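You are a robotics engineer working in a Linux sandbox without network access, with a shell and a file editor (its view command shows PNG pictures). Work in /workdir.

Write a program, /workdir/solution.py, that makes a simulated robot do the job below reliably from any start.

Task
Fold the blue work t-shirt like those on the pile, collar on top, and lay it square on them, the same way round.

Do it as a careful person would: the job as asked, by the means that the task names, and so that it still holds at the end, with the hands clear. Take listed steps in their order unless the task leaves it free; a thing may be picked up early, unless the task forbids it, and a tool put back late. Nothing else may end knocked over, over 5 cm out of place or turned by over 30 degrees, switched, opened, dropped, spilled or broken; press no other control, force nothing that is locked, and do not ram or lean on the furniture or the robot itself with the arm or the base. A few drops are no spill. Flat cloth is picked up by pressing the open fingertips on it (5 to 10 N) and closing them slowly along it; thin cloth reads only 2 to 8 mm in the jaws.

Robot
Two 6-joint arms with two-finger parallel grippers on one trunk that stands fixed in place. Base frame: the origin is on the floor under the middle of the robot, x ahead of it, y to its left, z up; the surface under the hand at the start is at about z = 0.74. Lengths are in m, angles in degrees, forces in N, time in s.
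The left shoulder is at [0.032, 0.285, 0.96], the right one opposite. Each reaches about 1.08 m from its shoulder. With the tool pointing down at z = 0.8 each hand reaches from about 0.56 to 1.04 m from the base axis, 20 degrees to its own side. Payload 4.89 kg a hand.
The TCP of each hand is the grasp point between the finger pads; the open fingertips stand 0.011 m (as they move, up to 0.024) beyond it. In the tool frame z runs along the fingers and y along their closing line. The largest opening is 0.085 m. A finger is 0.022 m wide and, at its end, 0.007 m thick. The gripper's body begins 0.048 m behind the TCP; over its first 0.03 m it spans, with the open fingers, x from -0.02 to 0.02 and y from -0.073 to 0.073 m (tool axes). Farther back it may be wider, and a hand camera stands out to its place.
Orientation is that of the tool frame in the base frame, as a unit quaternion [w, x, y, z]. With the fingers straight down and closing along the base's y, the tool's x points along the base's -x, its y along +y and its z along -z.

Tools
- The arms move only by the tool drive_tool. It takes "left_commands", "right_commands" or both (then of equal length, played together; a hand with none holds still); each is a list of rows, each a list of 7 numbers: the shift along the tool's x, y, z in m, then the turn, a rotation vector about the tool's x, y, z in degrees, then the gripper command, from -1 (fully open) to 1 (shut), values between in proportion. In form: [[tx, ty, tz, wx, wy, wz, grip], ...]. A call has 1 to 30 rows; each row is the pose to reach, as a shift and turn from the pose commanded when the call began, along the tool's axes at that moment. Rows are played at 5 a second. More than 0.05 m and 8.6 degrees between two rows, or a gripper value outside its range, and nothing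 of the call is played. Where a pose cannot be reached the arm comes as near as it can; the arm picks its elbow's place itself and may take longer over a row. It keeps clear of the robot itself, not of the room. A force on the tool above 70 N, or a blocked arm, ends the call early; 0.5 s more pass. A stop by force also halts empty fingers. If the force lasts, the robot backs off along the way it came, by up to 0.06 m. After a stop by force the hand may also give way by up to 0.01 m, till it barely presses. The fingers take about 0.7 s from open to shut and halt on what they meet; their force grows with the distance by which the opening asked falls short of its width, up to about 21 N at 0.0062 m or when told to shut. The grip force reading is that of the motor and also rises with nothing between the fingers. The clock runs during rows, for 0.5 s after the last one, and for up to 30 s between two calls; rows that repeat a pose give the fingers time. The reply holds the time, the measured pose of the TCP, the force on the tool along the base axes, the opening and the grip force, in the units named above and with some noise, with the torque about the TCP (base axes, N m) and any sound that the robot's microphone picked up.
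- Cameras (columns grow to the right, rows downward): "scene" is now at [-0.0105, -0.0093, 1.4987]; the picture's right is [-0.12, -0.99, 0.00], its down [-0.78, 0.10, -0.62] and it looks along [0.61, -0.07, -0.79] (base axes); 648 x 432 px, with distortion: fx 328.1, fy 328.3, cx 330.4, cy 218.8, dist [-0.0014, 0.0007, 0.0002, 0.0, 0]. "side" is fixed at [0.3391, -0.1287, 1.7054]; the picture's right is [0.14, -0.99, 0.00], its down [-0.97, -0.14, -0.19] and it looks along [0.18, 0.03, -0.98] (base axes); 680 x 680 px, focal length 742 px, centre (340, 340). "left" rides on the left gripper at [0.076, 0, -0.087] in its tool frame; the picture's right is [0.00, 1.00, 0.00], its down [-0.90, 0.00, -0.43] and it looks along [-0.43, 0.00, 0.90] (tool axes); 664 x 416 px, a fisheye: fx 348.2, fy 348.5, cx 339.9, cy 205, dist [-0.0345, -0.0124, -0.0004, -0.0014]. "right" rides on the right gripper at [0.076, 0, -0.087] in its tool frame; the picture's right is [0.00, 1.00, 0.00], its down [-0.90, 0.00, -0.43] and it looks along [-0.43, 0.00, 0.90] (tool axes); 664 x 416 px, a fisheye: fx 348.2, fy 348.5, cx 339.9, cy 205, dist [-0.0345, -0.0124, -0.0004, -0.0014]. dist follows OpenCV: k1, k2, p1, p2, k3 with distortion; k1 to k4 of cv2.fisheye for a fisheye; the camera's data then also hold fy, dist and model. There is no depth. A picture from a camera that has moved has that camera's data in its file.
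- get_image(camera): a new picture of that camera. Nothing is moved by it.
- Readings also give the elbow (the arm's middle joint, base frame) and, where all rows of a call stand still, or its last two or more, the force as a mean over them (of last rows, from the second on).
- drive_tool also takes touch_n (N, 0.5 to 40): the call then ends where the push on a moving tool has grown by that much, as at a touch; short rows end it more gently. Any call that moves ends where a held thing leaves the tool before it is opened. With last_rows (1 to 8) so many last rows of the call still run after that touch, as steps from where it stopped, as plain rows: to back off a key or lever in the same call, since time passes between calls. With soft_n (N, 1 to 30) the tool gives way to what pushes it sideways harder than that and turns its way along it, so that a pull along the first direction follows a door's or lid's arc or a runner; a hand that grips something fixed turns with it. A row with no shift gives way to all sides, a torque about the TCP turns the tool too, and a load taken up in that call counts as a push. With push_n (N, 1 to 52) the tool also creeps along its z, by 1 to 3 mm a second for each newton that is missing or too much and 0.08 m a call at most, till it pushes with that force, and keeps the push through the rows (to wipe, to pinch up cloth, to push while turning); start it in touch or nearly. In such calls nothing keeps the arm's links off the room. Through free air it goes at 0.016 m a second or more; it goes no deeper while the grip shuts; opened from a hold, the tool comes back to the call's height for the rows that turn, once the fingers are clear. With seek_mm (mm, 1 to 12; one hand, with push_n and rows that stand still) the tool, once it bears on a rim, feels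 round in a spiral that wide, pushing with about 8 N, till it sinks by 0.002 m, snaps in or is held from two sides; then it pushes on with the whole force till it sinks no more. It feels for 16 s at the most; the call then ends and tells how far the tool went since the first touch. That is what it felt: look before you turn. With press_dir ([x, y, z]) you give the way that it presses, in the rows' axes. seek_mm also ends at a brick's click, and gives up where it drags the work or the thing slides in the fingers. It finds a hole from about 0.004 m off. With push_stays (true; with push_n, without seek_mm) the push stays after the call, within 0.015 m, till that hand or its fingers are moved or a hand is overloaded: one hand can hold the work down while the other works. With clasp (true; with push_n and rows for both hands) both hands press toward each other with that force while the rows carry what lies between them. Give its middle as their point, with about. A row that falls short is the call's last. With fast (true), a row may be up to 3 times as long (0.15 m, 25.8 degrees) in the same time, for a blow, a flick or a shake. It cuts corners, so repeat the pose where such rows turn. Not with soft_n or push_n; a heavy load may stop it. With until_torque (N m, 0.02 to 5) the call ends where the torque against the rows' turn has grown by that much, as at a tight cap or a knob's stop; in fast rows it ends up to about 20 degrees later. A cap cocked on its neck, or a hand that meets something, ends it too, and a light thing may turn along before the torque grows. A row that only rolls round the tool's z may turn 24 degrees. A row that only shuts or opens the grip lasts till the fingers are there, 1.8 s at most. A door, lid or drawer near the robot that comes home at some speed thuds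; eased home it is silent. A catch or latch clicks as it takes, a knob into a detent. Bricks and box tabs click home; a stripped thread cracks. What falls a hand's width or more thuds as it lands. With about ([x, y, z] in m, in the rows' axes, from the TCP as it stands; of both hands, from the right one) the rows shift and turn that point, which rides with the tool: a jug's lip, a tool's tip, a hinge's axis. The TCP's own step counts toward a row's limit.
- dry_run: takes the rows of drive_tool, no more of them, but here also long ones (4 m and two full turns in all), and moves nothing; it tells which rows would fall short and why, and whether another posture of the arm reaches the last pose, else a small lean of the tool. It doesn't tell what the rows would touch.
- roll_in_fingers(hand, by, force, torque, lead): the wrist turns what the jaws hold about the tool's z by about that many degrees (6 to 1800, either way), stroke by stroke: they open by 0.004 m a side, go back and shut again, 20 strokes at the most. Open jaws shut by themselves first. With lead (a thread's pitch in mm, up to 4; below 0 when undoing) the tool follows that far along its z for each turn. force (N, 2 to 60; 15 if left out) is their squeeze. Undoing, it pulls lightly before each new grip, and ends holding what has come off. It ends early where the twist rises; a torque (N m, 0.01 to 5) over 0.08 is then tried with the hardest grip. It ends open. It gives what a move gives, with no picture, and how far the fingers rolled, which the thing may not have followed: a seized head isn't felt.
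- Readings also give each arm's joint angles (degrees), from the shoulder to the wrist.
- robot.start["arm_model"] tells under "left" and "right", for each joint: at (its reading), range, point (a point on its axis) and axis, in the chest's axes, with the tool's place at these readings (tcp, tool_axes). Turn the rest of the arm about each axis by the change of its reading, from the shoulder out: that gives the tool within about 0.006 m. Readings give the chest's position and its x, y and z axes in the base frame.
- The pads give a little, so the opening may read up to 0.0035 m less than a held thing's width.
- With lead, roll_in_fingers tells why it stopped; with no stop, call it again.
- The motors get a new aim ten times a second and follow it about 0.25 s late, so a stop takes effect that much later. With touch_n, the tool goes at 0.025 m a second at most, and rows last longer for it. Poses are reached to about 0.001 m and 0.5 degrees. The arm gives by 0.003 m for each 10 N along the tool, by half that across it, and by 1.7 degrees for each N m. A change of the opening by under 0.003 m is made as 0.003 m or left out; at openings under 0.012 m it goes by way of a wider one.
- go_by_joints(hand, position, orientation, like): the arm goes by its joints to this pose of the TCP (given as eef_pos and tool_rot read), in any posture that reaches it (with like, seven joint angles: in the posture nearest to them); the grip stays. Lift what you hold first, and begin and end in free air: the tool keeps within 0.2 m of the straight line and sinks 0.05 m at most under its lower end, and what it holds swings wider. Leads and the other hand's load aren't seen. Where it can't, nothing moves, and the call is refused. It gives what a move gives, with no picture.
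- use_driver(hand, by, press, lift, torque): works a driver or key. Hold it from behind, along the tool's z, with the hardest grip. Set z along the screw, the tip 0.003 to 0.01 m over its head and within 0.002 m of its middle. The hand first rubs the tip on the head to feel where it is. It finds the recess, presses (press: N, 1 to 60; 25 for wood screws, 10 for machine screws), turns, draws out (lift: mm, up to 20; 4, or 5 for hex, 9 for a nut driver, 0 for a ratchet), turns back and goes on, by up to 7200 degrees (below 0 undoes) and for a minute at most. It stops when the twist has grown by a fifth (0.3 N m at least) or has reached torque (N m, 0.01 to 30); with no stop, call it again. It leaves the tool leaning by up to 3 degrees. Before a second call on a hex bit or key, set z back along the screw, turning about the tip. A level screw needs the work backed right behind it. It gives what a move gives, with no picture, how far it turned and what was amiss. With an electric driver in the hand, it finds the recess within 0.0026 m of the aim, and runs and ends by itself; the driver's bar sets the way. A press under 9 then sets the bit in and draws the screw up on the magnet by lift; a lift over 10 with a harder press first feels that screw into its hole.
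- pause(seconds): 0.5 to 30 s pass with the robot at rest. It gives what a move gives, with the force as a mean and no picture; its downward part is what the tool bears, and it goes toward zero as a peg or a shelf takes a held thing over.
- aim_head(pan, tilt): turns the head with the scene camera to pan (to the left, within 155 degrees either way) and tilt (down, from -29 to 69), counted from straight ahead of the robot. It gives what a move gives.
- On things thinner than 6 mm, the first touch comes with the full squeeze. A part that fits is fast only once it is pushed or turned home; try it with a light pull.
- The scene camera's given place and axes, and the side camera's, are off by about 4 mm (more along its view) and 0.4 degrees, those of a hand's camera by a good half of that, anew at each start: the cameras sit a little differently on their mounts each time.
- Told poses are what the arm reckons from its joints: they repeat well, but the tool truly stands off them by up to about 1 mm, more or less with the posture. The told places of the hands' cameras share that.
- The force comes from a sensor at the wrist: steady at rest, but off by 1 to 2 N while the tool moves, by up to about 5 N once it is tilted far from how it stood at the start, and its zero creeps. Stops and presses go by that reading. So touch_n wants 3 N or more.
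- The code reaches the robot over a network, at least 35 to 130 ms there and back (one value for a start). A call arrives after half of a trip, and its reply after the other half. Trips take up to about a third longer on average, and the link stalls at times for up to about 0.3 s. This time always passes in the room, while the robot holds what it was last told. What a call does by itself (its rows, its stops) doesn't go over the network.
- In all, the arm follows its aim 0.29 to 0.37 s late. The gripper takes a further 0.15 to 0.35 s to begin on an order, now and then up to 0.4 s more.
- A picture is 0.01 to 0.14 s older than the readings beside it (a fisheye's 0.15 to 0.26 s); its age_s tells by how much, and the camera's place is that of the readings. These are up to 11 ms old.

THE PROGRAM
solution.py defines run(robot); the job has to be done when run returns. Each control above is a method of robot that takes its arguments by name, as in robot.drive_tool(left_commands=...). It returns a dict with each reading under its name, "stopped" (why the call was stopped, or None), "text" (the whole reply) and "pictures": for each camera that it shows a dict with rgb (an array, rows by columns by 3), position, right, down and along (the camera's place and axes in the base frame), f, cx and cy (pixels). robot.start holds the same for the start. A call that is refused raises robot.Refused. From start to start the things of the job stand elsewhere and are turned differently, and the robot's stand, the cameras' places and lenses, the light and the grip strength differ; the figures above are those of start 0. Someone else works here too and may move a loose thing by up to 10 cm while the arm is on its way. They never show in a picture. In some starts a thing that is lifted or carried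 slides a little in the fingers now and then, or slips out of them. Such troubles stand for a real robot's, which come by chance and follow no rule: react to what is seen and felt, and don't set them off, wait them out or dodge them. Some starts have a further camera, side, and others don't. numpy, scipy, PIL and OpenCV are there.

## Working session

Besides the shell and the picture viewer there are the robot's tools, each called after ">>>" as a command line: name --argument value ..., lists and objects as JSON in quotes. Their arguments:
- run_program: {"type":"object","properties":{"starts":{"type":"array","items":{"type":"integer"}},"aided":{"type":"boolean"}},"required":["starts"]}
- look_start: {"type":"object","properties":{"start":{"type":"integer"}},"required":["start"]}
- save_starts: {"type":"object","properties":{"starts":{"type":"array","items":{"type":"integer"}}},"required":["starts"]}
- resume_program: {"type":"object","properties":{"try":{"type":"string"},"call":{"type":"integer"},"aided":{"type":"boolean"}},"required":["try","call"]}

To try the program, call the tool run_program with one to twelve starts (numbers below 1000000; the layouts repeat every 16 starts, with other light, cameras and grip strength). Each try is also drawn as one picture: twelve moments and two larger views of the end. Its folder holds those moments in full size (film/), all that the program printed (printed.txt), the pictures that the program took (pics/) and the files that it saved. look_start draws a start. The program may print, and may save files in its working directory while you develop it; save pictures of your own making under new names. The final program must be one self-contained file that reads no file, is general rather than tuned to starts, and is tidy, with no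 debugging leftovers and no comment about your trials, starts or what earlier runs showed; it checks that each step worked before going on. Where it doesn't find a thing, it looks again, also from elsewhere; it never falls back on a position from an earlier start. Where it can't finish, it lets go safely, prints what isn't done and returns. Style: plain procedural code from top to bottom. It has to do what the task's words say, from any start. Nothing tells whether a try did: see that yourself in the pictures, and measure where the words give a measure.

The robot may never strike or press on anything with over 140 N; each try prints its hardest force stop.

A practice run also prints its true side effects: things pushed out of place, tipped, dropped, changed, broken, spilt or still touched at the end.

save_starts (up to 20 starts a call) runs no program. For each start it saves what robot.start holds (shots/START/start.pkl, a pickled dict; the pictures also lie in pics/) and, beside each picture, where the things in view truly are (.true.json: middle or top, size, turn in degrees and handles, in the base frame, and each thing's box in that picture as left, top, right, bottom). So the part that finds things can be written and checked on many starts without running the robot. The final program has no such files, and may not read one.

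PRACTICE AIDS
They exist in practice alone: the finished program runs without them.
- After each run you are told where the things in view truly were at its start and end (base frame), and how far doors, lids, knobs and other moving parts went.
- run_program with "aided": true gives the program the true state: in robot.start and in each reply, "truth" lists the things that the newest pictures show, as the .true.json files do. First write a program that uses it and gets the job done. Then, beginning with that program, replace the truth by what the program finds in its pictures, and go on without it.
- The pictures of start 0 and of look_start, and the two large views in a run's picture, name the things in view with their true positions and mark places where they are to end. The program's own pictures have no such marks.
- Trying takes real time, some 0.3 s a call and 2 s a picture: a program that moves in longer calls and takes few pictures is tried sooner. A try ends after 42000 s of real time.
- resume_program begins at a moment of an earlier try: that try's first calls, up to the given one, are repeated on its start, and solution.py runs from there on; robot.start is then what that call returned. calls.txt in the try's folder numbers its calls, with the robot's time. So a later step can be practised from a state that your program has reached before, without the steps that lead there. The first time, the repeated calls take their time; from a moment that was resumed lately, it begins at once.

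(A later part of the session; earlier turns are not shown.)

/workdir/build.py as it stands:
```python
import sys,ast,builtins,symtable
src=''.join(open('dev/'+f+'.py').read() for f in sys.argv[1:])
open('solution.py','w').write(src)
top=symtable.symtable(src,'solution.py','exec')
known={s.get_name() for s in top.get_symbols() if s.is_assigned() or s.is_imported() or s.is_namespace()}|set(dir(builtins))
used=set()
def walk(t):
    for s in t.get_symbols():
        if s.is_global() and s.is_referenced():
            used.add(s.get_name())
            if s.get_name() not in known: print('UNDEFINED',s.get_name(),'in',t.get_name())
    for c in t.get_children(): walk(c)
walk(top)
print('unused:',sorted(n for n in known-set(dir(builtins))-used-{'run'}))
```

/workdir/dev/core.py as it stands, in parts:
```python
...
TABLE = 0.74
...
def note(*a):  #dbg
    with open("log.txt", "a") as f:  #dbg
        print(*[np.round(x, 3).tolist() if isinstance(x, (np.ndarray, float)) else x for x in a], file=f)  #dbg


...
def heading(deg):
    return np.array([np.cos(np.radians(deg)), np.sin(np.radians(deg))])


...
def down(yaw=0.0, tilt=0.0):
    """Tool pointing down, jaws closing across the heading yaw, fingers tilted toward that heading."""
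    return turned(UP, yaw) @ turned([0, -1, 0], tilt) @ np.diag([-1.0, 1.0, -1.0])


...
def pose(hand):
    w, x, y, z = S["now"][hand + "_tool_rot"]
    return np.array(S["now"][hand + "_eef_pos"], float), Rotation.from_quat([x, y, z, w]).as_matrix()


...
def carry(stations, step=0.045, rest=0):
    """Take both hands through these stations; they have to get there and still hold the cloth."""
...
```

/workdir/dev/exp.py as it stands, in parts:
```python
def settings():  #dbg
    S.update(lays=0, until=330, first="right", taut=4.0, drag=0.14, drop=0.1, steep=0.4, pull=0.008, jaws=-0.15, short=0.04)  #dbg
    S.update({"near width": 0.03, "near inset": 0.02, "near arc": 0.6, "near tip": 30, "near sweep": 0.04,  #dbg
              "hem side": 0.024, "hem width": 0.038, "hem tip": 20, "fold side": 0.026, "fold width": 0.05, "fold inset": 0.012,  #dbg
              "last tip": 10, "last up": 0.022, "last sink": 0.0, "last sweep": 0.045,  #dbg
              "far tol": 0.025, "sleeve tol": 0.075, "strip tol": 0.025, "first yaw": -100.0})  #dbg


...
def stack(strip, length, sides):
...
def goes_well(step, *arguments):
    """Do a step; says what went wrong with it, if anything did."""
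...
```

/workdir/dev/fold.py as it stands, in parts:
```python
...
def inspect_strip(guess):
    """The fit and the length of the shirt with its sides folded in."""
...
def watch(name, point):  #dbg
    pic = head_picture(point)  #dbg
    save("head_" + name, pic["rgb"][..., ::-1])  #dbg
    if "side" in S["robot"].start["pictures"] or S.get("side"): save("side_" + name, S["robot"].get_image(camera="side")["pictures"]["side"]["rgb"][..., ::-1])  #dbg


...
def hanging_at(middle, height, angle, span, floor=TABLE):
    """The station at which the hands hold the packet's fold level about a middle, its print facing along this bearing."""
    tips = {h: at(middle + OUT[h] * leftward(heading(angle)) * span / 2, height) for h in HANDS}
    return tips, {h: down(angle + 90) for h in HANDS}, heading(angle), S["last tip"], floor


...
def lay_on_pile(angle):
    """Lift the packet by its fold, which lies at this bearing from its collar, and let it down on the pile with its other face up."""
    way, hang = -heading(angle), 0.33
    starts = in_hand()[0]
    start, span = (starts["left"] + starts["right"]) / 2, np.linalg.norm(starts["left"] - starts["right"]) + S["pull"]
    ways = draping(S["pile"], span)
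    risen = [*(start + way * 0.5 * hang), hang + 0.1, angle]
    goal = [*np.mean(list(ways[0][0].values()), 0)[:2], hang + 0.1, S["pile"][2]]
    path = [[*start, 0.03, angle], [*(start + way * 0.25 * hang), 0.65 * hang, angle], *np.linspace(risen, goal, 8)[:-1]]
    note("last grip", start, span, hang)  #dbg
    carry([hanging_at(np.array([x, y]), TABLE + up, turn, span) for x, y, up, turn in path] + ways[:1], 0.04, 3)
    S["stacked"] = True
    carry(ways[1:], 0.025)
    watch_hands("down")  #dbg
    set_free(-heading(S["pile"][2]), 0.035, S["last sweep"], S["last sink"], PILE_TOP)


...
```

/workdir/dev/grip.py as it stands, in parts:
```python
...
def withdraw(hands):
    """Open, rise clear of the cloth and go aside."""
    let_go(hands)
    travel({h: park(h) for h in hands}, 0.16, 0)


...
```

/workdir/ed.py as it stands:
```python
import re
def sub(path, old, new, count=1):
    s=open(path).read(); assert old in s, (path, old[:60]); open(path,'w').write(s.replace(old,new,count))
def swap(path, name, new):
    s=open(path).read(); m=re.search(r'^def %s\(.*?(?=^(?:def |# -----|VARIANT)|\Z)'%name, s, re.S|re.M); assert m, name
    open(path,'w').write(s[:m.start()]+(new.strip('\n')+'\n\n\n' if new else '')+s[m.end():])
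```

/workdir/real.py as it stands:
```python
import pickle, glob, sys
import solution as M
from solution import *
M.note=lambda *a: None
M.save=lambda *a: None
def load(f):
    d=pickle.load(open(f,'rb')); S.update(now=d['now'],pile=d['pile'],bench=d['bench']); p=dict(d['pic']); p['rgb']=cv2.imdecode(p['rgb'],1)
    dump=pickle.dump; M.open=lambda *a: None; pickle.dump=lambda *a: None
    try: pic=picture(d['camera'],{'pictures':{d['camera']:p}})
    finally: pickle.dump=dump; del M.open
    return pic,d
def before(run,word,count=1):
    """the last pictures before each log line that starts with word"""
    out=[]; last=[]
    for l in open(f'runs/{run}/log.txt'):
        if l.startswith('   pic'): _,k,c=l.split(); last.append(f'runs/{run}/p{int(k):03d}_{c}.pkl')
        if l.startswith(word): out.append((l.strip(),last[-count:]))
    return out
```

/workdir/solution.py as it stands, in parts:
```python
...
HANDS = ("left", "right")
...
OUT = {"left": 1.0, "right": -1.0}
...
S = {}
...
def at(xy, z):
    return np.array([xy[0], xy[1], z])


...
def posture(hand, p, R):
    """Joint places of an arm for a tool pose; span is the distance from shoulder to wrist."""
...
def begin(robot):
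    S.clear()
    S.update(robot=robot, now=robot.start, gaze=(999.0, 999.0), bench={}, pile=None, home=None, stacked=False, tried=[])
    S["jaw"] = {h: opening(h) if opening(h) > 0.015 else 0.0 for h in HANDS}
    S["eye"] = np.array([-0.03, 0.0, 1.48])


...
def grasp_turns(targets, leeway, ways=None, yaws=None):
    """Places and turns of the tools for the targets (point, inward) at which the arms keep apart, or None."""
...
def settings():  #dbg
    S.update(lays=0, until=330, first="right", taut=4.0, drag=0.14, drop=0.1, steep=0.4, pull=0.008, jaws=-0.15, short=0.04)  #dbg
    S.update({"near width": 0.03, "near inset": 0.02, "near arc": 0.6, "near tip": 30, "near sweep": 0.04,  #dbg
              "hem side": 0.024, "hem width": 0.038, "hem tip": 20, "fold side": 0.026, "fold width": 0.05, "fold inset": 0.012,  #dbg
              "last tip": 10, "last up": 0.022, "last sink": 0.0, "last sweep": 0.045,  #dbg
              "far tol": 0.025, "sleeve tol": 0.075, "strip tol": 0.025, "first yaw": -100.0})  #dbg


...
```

View /workdir/v/m0.png

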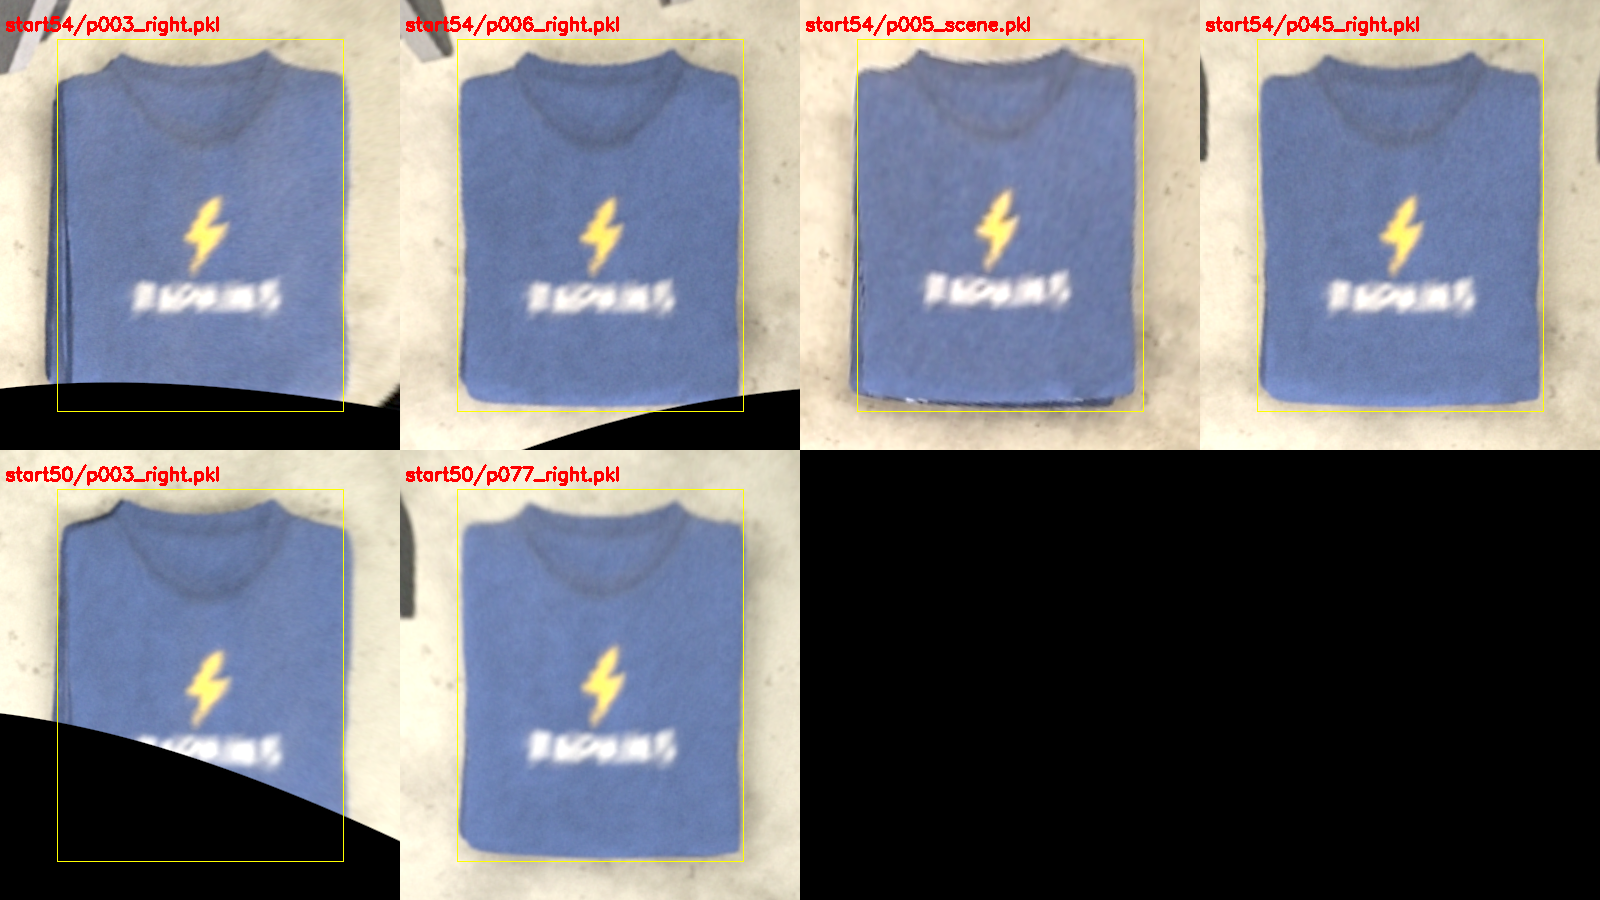

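```bash
cd /workdir && export OMP_NUM_THREADS=1 OPENBLAS_NUM_THREADS=1 && python3 outl.py 032 "pile seen" -1 51 52 55 57 62 | grep -v "^  "; cat reach.py; cat sim/r5.py; cat track.py; grep -n -A12 "last grip" runs/032_start54/log.txt | cut -c1-250; grep -B6 "last grip" runs/032_start54/log.txt | cut -c1-250
```

```text
51 L [137, 136, 142, 146, 136] R [-138, -153, -167, -159, -155] ext [147, -171, -198, 173] out [10, 16, 5, 20] box [370, 317] -2.6 fill 0.87 mine [121, -7] 16.1
52 L [137, 133, 134, 134, 133] R [-149, -154, -163, -158, -154] ext [138, -169, -201, 164] out [4, 13, 2, 15] box [366, 307] 0.8 fill 0.90 mine [111, 23] 8.5
55 L [151, 146, 147, 133, 115] R [-151, -153, -161, -160, -154] ext [152, -163, -191, 185] out [7, 8, 1, 18] box [376, 315] 0.0 fill 0.89 mine [373, -90] 27.9
57 L [138, 134, 142, 150, 131] R [-147, -153, -158, -165, -156] ext [150, -169, -190, 188] out [14, 14, 3, 20] box [379, 316] 2.4 fill 0.87 mine [147, -26] 18.3
62 L [143, 137, 140, 143, 129] R [-161, -161, -163, -157, -162] ext [146, -165, -193, 173] out [8, 3, 3, 19] box [364, 311] -0.8 fill 0.91 mine [172, 42] 6.8
import sys,time,pickle,numpy as np
import solution as s
S=s.S; s.note=lambda *a:None
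P={0:(0.542,-0.512,-89),1:(0.465,-0.241,-71),2:(0.532,-0.461,-87),3:(0.775,-0.39,-92),4:(0.82,-0.407,-74),5:(0.538,-0.479,-95),6:(0.538,-0.295,-103),7:(0.562,-0.878,-107),8:(0.42,-0.468,-83),9:(0.607,-0.564,-104),10:(0.64,-0.262,-100),11:(0.626,-0.464,-73),12:(0.743,-0.481,-77),13:(0.592,-0.432,-77),14:(0.727,-0.581,-73),15:(0.574,-0.375,-77)}
F=[.26,.2,.25,.55,.5,.21,.26,.31,.21,.36,.3,.31,.4,.25,.4,.25]
class R: start=pickle.load(open('shots/0/start.pkl','rb'))
s.begin(R); s.settings()
for k,p in P.items():
    S['bench']={'front':F[k],'back':F[k]+0.79,'left':0.8}; pile=np.array([p[0],p[1],p[2]+90.]); t=time.time()
    g=s.pile_in_reach(pile); T=s.carrying(*s.draping(g,0.22)[0]); T={h:T[h][1] for h in T}
    print(k,(g-pile).round(2),[T[h][:,2].round(2).tolist() for h in T] if T else None,round(time.time()-t,1))
from bot import *
import traceback
def one(seed):
    G,b,S=prepare(seed,**{**params(14),"mu_self":0.5}); t0=time.time(); G['print']=lambda *a,**k:k and print(*a,**k)
    def spread():
        G['withdraw'](G['HANDS']); top=max(S['room']+0.675,min(0.3,S['bench']['left']-0.08)); S['until']=0
        S.update({'strip tol':1,'jut tol':1,'least':0.002})
        if len(sys.argv)>1 and '=' in sys.argv[1]: S.update(eval(sys.argv[1].replace('=',':')))
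        c=b.c; a,d=c.U[:,0].copy(),c.U[:,1]; z=np.full(len(a),T+0.0013); h=0.135; a=-a
        m=a>h; z[m]+=0.003; a[m]=2*h-a[m]
        x=max(G['lay_start']()+0.14,S['bench']['front']+0.03)+0.372; c.X[:,0]=x+a; c.X[:,1]=top-d; c.X[:,2]=z; c.V[:]=0; c.still=0; b.idle(1); S['shirt']=np.array([x,top-0.3])
        r=G['inspect_side'](np.array([x,top,-90.]))
        return r[0],r[1],r[2],G['edge_line'](r[3],np.array([0,-1.]))
    G['spread_out']=spread
    fc=G['find_collar']; k=[0]
    def collar():
        try: fc()
        except G['Trouble']: pass
        k[0]+=1; return np.array([0,0.17])
    G['find_collar']=collar
    for n in ('inspect_strip','lay_on_pile',): hook(G,n,before=lambda *a,n=n:b.snap(n,size=0.75,px=200))
    try: G['run'](b)
    except Exception: b.warn.insert(0,traceback.format_exc()[-150:])
    tr=[l[:75].strip() for l in open('log.txt') if l.startswith(('TROUBLE','sweep 0','no grasp','travel','packet')) and not l.startswith('sweep 0.04 ')]
    b.snap('end',b.pile[:2],0.75,200); b.film+=b.film[-1:]*3; return b.film[:3],f'{seed} t={b.t:.0f} real={time.time()-t0:.0f} {b.warn[:2]} {tr}'
batch(one,[int(a) for a in sys.argv[1:] if '=' not in a],-9)
import pickle,glob,sys,numpy as np,re
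run=sys.argv[1]
for k in sys.argv[2:]:
    L=open(f'runs/{run}_start{k}/log.txt').read().split('\n')
    i0=[i for i,l in enumerate(L) if l.startswith('last grip')][0]
    pics=[]
    for l in L[i0:]:
        if l.startswith('   pic'): pics.append(int(l.split()[1]))
        if l.startswith('collar'): break
    print('==',k); last=None
    for n in pics:
        d=pickle.load(open(glob.glob(f'runs/{run}_start{k}/p{n:03d}*.pkl')[0],'rb'))
        if not d['piletruth'] or d['camera']!='right': continue
        t=d['truth']; (c,y)=d['piletruth'][0]
        a=np.array([np.cos(np.radians(y)),np.sin(np.radians(y))]); l=np.array([-a[1],a[0]])
        loc=lambda p: np.round(1000*np.array([(np.array(p[:2])-c[:2])@l,(np.array(p[:2])-c[:2])@a]+([p[2]-0.779] if len(p)>2 else []))).astype(int).tolist()
        C=sorted([loc(p[:2]) for p in t['corners']],key=lambda p:(p[1]>0,p[0]))
        print(n,'box',*C,'neck',loc(t['neck']),'H',*[loc(p) for p in t['own_corners'][:2]],'S',*[loc(p) for p in t['own_corners'][2:]],'top %.3f'%(t['top_z']-c[2]-0.01),np.round(c[:2],3),y)
239:last grip [0.599, 0.165] 0.225 0.33
240-t=230.4 n=30 real=331 | l [ 0.754 -0.082  1.186] F[-1.0, -0.7, 0.6] w=0.0076 | r [ 0.645 -0.277  1.188] F[0.7, 0.6, -1.1] w=0.0088
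241-t=232.8 n=8 real=95 | l [ 0.744 -0.23   1.176] F[-0.9, -1.2, -0.1] w=0.0072 | r [ 0.703 -0.451  1.181] F[0.7, 0.9, -0.9] w=0.0088
242-t=238.6 n=23 real=274 | l [ 0.423 -0.154  0.826] F[1.0, -0.8, 0.8] w=0.0072 | r [ 0.372 -0.374  0.827] F[2.1, 0.4, 0.8] w=0.0088
243-   truth left [[0.675, -0.231, 0.783], [0.609, -0.441, 0.79], [0.573, -0.296, 0.792], [0.616, -0.34, 0.786]] [0.708, -0.331, 0.781] 0.3 0.831
244-   pic 56 left
245-   truth right [[0.674, -0.231, 0.783], [0.608, -0.441, 0.79], [0.573, -0.296, 0.792], [0.616, -0.34, 0.786]] [0.707, -0.331, 0.781] 0.29 0.83
246-   pic 57 right
247-sweep 0.045 left [-0.16  0.04 -0.99] [-0.16  0.04 -0.99] right [-0.17  0.04 -0.98] [-0.17  0.04 -0.98]
248-t=241.6 n=10 real=103 | l [ 0.362 -0.14   0.878] F[-0.4, -0.7, 0.4] w=0.0352 | r [ 0.31  -0.361  0.879] F[0.6, 0.0, -0.6] w=0.0348
249-t=244.7 n=11 real=2 | l [0.422 0.619 1.052] F[-0.5, 0.3, 0.2] w=0.0452 | r [ 0.31  -0.361  0.879] F[0.6, 0.2, -0.2] w=0.0348
250-t=247.3 n=9 real=2 | l [0.422 0.619 1.052] F[0.0, -0.1, 0.7] w=0.0452 | r [ 0.375 -0.261  1.14 ] F[0.1, -0.5, -0.2] w=0.0848
251-   truth right [[0.673, -0.231, 0.782], [0.606, -0.441, 0.79], [0.572, -0.297, 0.792], [0.614, -0.34, 0.785]] [0.704, -0.332, 0.781] 0.32 0.817
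t=220.1 n=5 real=105 | l [0.709 0.138 0.767] F[-0.4, 3.1, 12.4] w=0.0528 | r [0.489 0.149 0.764] F[0.5, 2.8, 9.3] w=0.0548
t=222.8 n=5 real=160 | l [0.709 0.16  0.768] F[-0.7, -0.6, 17.4] w=0.0248 | r [0.49  0.17  0.764] F[1.2, -3.5, 10.2] w=0.0344
   truth left [[0.638, 0.418, 0.753], [0.52, 0.432, 0.746], [0.64, 0.315, 0.754], [0.524, 0.328, 0.745]] [0.603, 0.455, 0.742] 0.26 0.778
   pic 54 left
   truth right [[0.638, 0.418, 0.753], [0.52, 0.432, 0.746], [0.64, 0.315, 0.754], [0.524, 0.328, 0.745]] [0.603, 0.455, 0.742] 0.26 0.778
   pic 55 right
last grip [0.599, 0.165] 0.225 0.33
```

View /workdir/v/m0.png

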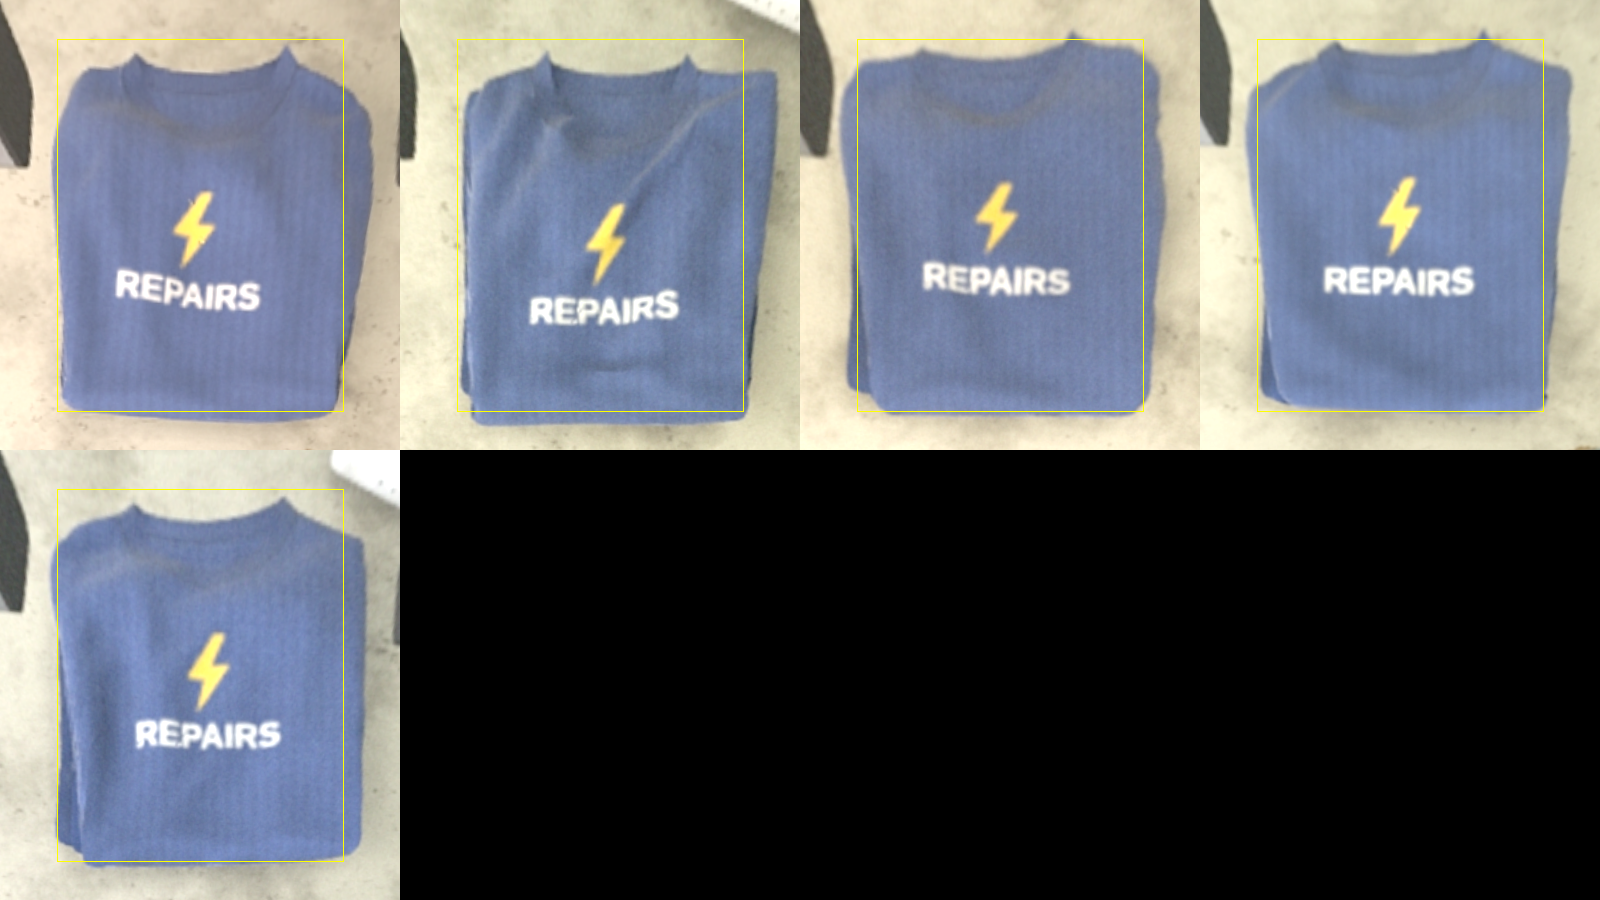

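```bash
cd /workdir && tail -22 runs/032_start55/log.txt | cut -c1-330; grep "pile seen" runs/032_start{55,62,57}/log.txt | cut -c1-250
```

```text
t=338.4 n=9 real=1 | l [0.418 0.62  1.055] F[-1.3, 0.2, -0.1] w=0.0448 | r [ 0.4   -0.531  1.14 ] F[0.5, -0.1, -1.3] w=0.0851
   truth right [[0.641, -0.382, 0.782], [0.693, -0.609, 0.743], [0.685, -0.506, 0.791], [0.653, -0.456, 0.789]] [0.727, -0.435, 0.781] 0.33 0.814
   pic 68 right
top view [-0.172, -0.198] [0.152, 0.176] 817 [0.008, -0.069] 4.528
t=340.9 n=8 real=1 | l [0.418 0.619 1.055] F[-0.9, 0.4, -1.3] w=0.0448 | r [ 0.658 -0.453  0.94 ] F[0.0, 0.2, -0.8] w=0.0851
   truth right [[0.641, -0.382, 0.782], [0.693, -0.609, 0.743], [0.685, -0.506, 0.791], [0.653, -0.456, 0.789]] [0.727, -0.435, 0.781] 0.33 0.814
   pic 69 right
collar [0.001, 0.195] 0.9222614
TROUBLE the shirt does not lie square on the pile
t=343.1 n=2 real=1 | l [0.419 0.62  1.05 ] F[-1.5, 0.3, -0.4] w=0.0448 | r [ 0.658 -0.453  0.94 ] F[0.2, 0.2, -0.5] w=0.0851
t=345.6 n=9 real=2 | l [0.419 0.621 1.05 ] F[-1.7, -0.4, -0.5] w=0.0448 | r [ 0.505 -0.292  0.877] F[-1.1, 1.2, -0.2] w=0.0799
t=352.6 n=28 real=81 | l [0.419 0.62  1.05 ] F[-1.2, 0.2, 0.0] w=0.0448 | r [ 0.61  -0.724  0.761] F[-3.9, 4.7, 5.4] w=0.0864
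   >> stopped in row 3 (right hand): the held thing left the tool; the commanded pose is now the measured one
t=353.7 n=5 real=21 | l [0.419 0.62  1.05 ] F[-1.7, -0.1, -0.7] w=0.0448 | r [ 0.624 -0.692  0.821] F[-1.0, -0.9, -1.2] w=0.0808
t=355.1 n=3 real=4 | l [0.419 0.62  1.05 ] F[-1.4, 0.2, -0.6] w=0.0448 | r [ 0.625 -0.686  0.917] F[-1.7, 0.0, -1.6] w=0.0799
t=357.8 n=10 real=1 | l [0.419 0.62  1.05 ] F[-1.7, 0.3, -0.4] w=0.0448 | r [ 0.403 -0.829  1.139] F[-0.2, -0.2, -0.7] w=0.0851
   truth right [[0.696, -0.812, 0.781], [0.641, -1.009, 0.745], [0.681, -0.943, 0.79], [0.674, -0.884, 0.789]] [0.751, -0.897, 0.781] 0.32 0.814
   pic 70 right
pile seen [0.576, -0.869, -12.355] 0.304 [([0.579, -0.864, 0.769], -11.0), ([0.604, -0.846, 0.749], -13.0)]
t=360.2 n=7 real=1 | l [0.42  0.621 1.05 ] F[-1.3, 0.1, -0.7] w=0.0448 | r [ 0.42  -0.401  1.048] F[0.4, -0.2, -0.1] w=0.0452
   truth scene [[0.696, -0.812, 0.781], [0.641, -1.009, 0.745], [0.681, -0.943, 0.79], [0.674, -0.884, 0.789]] [0.751, -0.897, 0.781] 0.32 0.814
   pic 71 scene
runs/032_start55/log.txt:pile seen [0.566, -0.879, -17.182] 0.266 [([0.562, -0.878, 0.769], -17.0), ([0.576, -0.87, 0.749], -20.0)]
runs/032_start55/log.txt:pile seen [0.562, -0.481, 16.921] 0.261 [([0.558, -0.482, 0.769], 17.0), ([0.572, -0.481, 0.749], 14.0)]
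runs/032_start55/log.txt:pile seen [0.576, -0.869, -12.355] 0.304 [([0.579, -0.864, 0.769], -11.0), ([0.604, -0.846, 0.749], -13.0)]
runs/032_start62/log.txt:pile seen [0.731, -0.582, 16.21] 0.264 [([0.727, -0.581, 0.769], 17.0), ([0.739, -0.573, 0.749], 14.0)]
runs/032_start62/log.txt:pile seen [0.711, -0.402, 27.782] 0.261 [([0.706, -0.402, 0.769], 28.0), ([0.715, -0.407, 0.749], 25.0)]
runs/032_start62/log.txt:pile seen [0.736, -0.591, 21.272] 0.311 [([0.734, -0.578, 0.769], 21.0), ([0.743, -0.564, 0.749], 19.0)]
runs/032_start57/log.txt:pile seen [0.61, -0.568, -14.342] 0.268 [([0.607, -0.564, 0.769], -14.0), ([0.622, -0.558, 0.749], -17.0)]
runs/032_start57/log.txt:pile seen [0.61, -0.411, 6.32] 0.264 [([0.605, -0.408, 0.769], 6.0), ([0.62, -0.402, 0.749], 3.0)]
runs/032_start57/log.txt:pile seen [0.603, -0.572, -11.752] 0.277 [([0.605, -0.56, 0.769], -12.0), ([0.624, -0.549, 0.749], -13.0)]
```

```bash
cd /workdir && export OMP_NUM_THREADS=1 OPENBLAS_NUM_THREADS=1 && cat > t34.py <<'E'
import sys,time,pickle,numpy as np
import solution as s
from solution import *
s.note=lambda *a:None
class R: start=pickle.load(open('shots/0/start.pkl','rb'))
s.begin(R); s.settings()
S['bench']={'front':0.25,'back':1.3,'left':0.8}
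for x,y in ((0.6,0.15),(0.6,0.3),(0.7,0.1),(0.6,-0.1)):
  for span in (0.22,0.17,0.15,0.13):
    out=[]
    for yaws in ({'left':0,'right':0},{'left':180,'right':0},{'left':180,'right':180}):
        way=np.array([0,1.])
        g=grasp_turns({h:(np.array([x+OUT[h]*span/2,y]),way) for h in HANDS},0,{h:way for h in HANDS},yaws)
        out.append(g and [g[h][1][:,2].round(2).tolist()+[round(posture(h,at(g[h][0],0.76),g[h][1])['roll'])] for h in HANDS])
    print(x,y,span,*out)
E
python3 t34.py
```

```text
0.6 0.15 0.22 [[-0.17, 0.0, -0.98, 11], [0.0, 0.0, -1.0, -43]] [[0.0, 0.0, -1.0, -168], [0.17, 0.0, -0.98, -45]] [[0.0, 0.0, -1.0, -168], [0.17, -0.0, -0.98, 135]]
0.6 0.15 0.17 [[-0.34, 0.0, -0.94, 11], [0.0, 0.0, -1.0, -41]] [[0.0, 0.0, -1.0, -167], [0.34, 0.0, -0.94, -44]] [[0.0, 0.0, -1.0, -167], [0.34, -0.0, -0.94, 136]]
0.6 0.15 0.15 [[-0.34, 0.0, -0.94, 11], [0.0, 0.0, -1.0, -41]] [[0.0, 0.0, -1.0, -167], [0.34, 0.0, -0.94, -44]] [[0.0, 0.0, -1.0, -167], [0.34, -0.0, -0.94, 136]]
0.6 0.15 0.13 [[-0.5, 0.0, -0.87, 10], [0.0, 0.0, -1.0, -40]] [[0.0, 0.0, -1.0, -167], [0.5, 0.0, -0.87, -43]] [[0.0, 0.0, -1.0, -167], [0.5, -0.0, -0.87, 137]]
0.6 0.3 0.22 [[-0.17, 0.0, -0.98, -1], [0.0, 0.0, -1.0, -50]] None None
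0.6 0.3 0.17 [[-0.34, 0.0, -0.94, -1], [0.0, 0.0, -1.0, -49]] None None
0.6 0.3 0.15 [[-0.34, 0.0, -0.94, -1], [0.0, 0.0, -1.0, -49]] None None
0.6 0.3 0.13 [[-0.5, 0.0, -0.87, 0], [0.0, 0.0, -1.0, -48]] None None
0.7 0.1 0.22 [[-0.17, 0.0, -0.98, 13], [0.0, 0.0, -1.0, -35]] [[0.0, 0.0, -1.0, -166], [0.17, 0.0, -0.98, -36]] [[0.0, 0.0, -1.0, -166], [0.17, -0.0, -0.98, 144]]
0.7 0.1 0.17 [[-0.34, 0.0, -0.94, 12], [0.0, 0.0, -1.0, -34]] [[0.0, 0.0, -1.0, -165], [0.34, 0.0, -0.94, -36]] [[0.0, 0.0, -1.0, -165], [0.34, -0.0, -0.94, 144]]
0.7 0.1 0.15 [[-0.34, 0.0, -0.94, 13], [0.0, 0.0, -1.0, -33]] [[0.0, 0.0, -1.0, -165], [0.34, 0.0, -0.94, -35]] [[0.0, 0.0, -1.0, -165], [0.34, -0.0, -0.94, 145]]
0.7 0.1 0.13 [[-0.34, 0.0, -0.94, 13], [0.17, 0.0, -0.98, -34]] [[0.0, 0.0, -1.0, -165], [0.5, 0.0, -0.87, -34]] [[0.0, 0.0, -1.0, -165], [0.5, -0.0, -0.87, 146]]
0.6 -0.1 0.22 [[-0.17, 0.0, -0.98, 28], [0.0, 0.0, -1.0, -23]] [[0.0, 0.0, -1.0, -150], [0.17, 0.0, -0.98, -25]] [[0.0, 0.0, -1.0, -150], [0.17, -0.0, -0.98, 155]]
0.6 -0.1 0.17 [[-0.34, 0.0, -0.94, 27], [0.0, 0.0, -1.0, -22]] [[0.0, 0.0, -1.0, -149], [0.34, 0.0, -0.94, -24]] [[0.0, 0.0, -1.0, -149], [0.34, -0.0, -0.94, 156]]
0.6 -0.1 0.15 [[-0.34, 0.0, -0.94, 27], [0.0, 0.0, -1.0, -22]] [[0.0, 0.0, -1.0, -149], [0.34, 0.0, -0.94, -24]] [[0.0, 0.0, -1.0, -149], [0.34, -0.0, -0.94, 156]]
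0.6 -0.1 0.13 [[-0.34, 0.0, -0.94, 27], [0.17, 0.0, -0.98, -23]] [[0.0, 0.0, -1.0, -148], [0.5, 0.0, -0.87, -24]] [[0.0, 0.0, -1.0, -148], [0.5, -0.0, -0.87, 156]]
```

```bash
cd /workdir && export OMP_NUM_THREADS=1 OPENBLAS_NUM_THREADS=1 && cat > /tmp/e.py <<'E'
from ed import sub, swap
sub('dev/fold.py','''    return tips, {h: down(angle + 90) for h in HANDS}, heading(angle), S["last tip"], floor''','''    return tips, {h: down(angle + 90, -OUT[h] * S["bank"]) for h in HANDS}, heading(angle), S["last tip"], floor''')
sub('dev/fold.py','''    note("last grip", start, span, hang)  #dbg
''','''    note("last grip", start, span, hang, *[pose(h)[1][:, 2] for h in HANDS])  #dbg
    if S.get("probe"): path = probe(path, span)  #dbg
''')
sub('dev/exp.py','jaws=-0.15, short=0.04)','jaws=-0.145, short=0.04, bank=0)')
open('dev/res.py','w').write('''

def probe(path, span):
    front = [0.6, -0.1, 0.47, 0.0]
    carry([hanging_at(np.array([x, y]), TABLE + up, turn, span) for x, y, up, turn in [*path[:2], *np.linspace(path[2], front, 7)]], 0.04, 6)
    keep = S["bank"]
    for S["bank"], less in S["probe"]:
        carry([hanging_at(np.array(front[:2]), TABLE + front[2], 0, span - less)], 0.04, 4)
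        watch("probe", [0.6, -0.1, 1.0])
        t = S["truth"]
        f = lambda ps: np.round(1000 * (np.array(ps) - [0.6, -0.1, TABLE + front[2]])).astype(int).tolist()
        note("PROBE", S["bank"], less, *[pose(h)[1][:, 2] for h in HANDS], "own", f(t["own_corners"]), "corners", f(t["corners"]), "neck", f(t["neck"]))
    S["bank"] = keep
    return list(np.linspace(front, path[-1], 4)[1:])


def resumed():
    S.update(pile=np.array([0.539, -0.483, -6.34]), bench={'front': 0.208, 'back': 0.994, 'left': 0.781, 'right': -0.926}, side=True)
    S.update({"fold side": 0.058, "probe": [(10, 0), (10, 0.012), (30, 0.012), (10, 0)], "bank": 10})
    goes_well(lambda: stack(*inspect_strip(np.array([0.642, 0.464, -90.856]))))
    withdraw(HANDS)
    watch("end", at(S["pile"], TABLE))
''')
E
PYTHONPATH=. python3 /tmp/e.py && python3 build.py core shape survey grip spread fold exp res && cd sim && timeout 500 python3 r5.py '{"fold side"=0.058,"bank"=10}' 5
```

```text
unused: ['TIME_LIMIT']
5 t=109 real=25 [] ['sweep 0.05 left [-0.01 -0.34 -0.94] [-0.01 -0.34 -0.94] right [ 0.    0.17', 'sweep 0.045 left [-0.19 -0.16 -0.97] [-0.19 -0.16 -0.97] right [-0.16  0.19', 'TROUBLE the shirt does not lie square on the pile']
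```

>>> resume_program --try "021_start5" --call 102 --aided true

```text
start 5: the program ran to its end; ended at 252 s after 65 calls; force stops 0; side effects: none; picture: runs/033_start5/film.png
truly, at the start (base frame, m): blue work t-shirt middle [0.486, 0.077, 0.781], its own corners (two of the hem, then the upper outer ends) [[0.345, 0.098, 0.742], [0.483, 0.095, 0.741], [0.414, -0.013, 0.743], [0.405, 0.144, 0.741]], the middle of its top edge [0.626, 0.091, 0.749], 13% lying open; folded blue work t-shirt middle [0.538, -0.479, 0.769], turned -95.0 degrees; folded blue work t-shirt middle [0.554, -0.482, 0.749], turned -98.0 degrees
truly, at the end (base frame, m): blue work t-shirt middle [0.52, -0.455, 0.791], its own corners (two of the hem, then the upper outer ends) [[0.627, -0.382, 0.785], [0.649, -0.546, 0.785], [0.6, -0.437, 0.794], [0.623, -0.451, 0.79]], the middle of its top edge [0.717, -0.48, 0.781], 31% lying open; folded blue work t-shirt middle [0.535, -0.441, 0.769], turned -89.0 degrees; folded blue work t-shirt middle [0.553, -0.442, 0.749], turned -93.0 degrees
Trouble: the collar does not lie over that of the shirt below
```

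```bash
cd /workdir && export OMP_NUM_THREADS=1 OPENBLAS_NUM_THREADS=1; grep -E "^(PROBE|last grip|collar|top view|strip |TROUBLE|sweep|pile)" runs/033_start5/log.txt | cut -c1-420; python3 outl.py 033 "top view" -1 5; cp v/m0.png v/a.png; python3 outl.py 025 "top view" -1 5; python3 - <<'E'
import cv2,glob,numpy as np
a=cv2.imread('v/a.png')[:,:400]; b=cv2.imread('v/m0.png')[:,:400]
ps=[cv2.resize(cv2.imread(f)[90:340,220:440],(400,450),interpolation=cv2.INTER_CUBIC) for f in sorted(glob.glob('runs/033_start5/d*head_probe.png'))]
ps=[(255*np.clip(p/np.percentile(p,97),0,1)**0.6).astype('u1') for p in ps]
cv2.imwrite('v/m1.png',np.vstack([np.hstack([a,b,0*a,0*a]),np.hstack(ps)]))
E
```

```text
strip side 1 [(0.07, 0.125), (0.12, 0.132), (0.16, 0.132), (0.21, 0.131), (0.25, 0.131), (0.5, 0.135), (0.54, 0.135), (0.58, 0.136), (0.62, 0.136)]
strip side -1 [(0.07, -0.15), (0.12, -0.149), (0.16, -0.15), (0.21, -0.149), (0.25, -0.146), (0.3, -0.147), (0.54, -0.148), (0.58, -0.145), (0.62, -0.144)]
strip [0.632, 0.454, -90.3] length 0.679 width 0.281
pile seen [0.54, -0.48, -4.913] 0.266 [([0.538, -0.479, 0.769], -5.0), ([0.554, -0.482, 0.749], -8.0)]
pile goal [0.54, -0.44, -0.113]
pile seen [0.537, -0.444, 0.963] 0.263 [([0.535, -0.441, 0.769], 1.0), ([0.553, -0.442, 0.749], -3.0)]
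top view [-0.136, -0.188] [0.138, 0.154] 1054 [0.001, -0.081] 0.245
sweep 0.05 left [-0.01 -0.34 -0.94] [-0.01 -0.34 -0.94] right [ 0.    0.17 -0.98] [ 0.    0.34 -0.94]
last grip [0.634, 0.14] 0.164 0.33 [-0.341, -0.007, -0.94] [0.002, -0.014, -1.0]
PROBE 10 0 [-0.171, -0.172, -0.97] [-0.17, 0.17, -0.971] own [[-21, 94, -284], [-15, -97, -284], [-7, 37, -221], [5, -52, -227]] corners [[-61, 140, -255], [-50, -144, -269], [25, -146, -282], [29, 122, -3]] neck [16, -30, -338]
PROBE 10 0.012 [-0.173, -0.17, -0.97] [-0.169, 0.176, -0.97] own [[-21, 94, -285], [-15, -96, -285], [-6, 37, -224], [5, -52, -229]] corners [[-61, 138, -255], [-51, -142, -269], [23, -145, -282], [29, 117, -57]] neck [15, -29, -339]
PROBE 30 0.012 [-0.15, -0.499, -0.854] [-0.151, 0.501, -0.852] own [[-34, 33, -281], [6, -43, -282], [32, 16, -227], [33, -42, -225]] corners [[-58, 101, -262], [-33, -115, -36], [70, -62, -329], [20, 122, -2]] neck [67, -43, -330]
PROBE 10 0 [-0.17, -0.175, -0.97] [-0.17, 0.175, -0.97] own [[-30, 97, -284], [-16, -95, -284], [8, 15, -232], [6, -30, -239]] corners [[-65, 143, -253], [-45, -144, -258], [28, -145, -283], [30, 122, -58]] neck [18, -31, -339]
sweep 0.045 left [-0.16 -0.18 -0.97] [-0.16 -0.18 -0.97] right [-0.17  0.17 -0.97] [-0.17  0.17 -0.97]
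top view [-0.16, -0.194] [0.142, 0.184] 961 [-0.006, -0.068] 5.238
collar [-0.029, 0.199] 0.5552948
TROUBLE the collar does not lie over that of the shirt below
5 L [133, 134, 139, 140, 132] R [-147, -148, -158, -154, -148] ext [141, -165, -192, 190] out [7, 15, 5, 21] box [377, 306] 2.9 fill 0.88 mine [-3, 2] -0.0
      [[-133, -184], [132, -162], [-163, 146], [107, 164]] neck [-42, 181] H [57, 93] [-107, 112]Traceback (most recent call last):
  File "/workdir/outl.py", line 28, in <module>
    cv2.imwrite('v/m0.png',np.vstack([np.hstack(ims[i:i+C]) for i in range(0,len(ims),C)]))
                           ~~~~~~~~~^^^^^^^^^^^^^^^^^^^^^^^^^^^^^^^^^^^^^^^^^^^^^^^^^^^^^^
    return _nx.concatenate(arrs, 0, dtype=dtype, casting=casting)
           ~~~~~~~~~~~~~~~^^^^^^^^^^^^^^^^^^^^^^^^^^^^^^^^^^^^^^^
ValueError: need at least one array to concatenate
```

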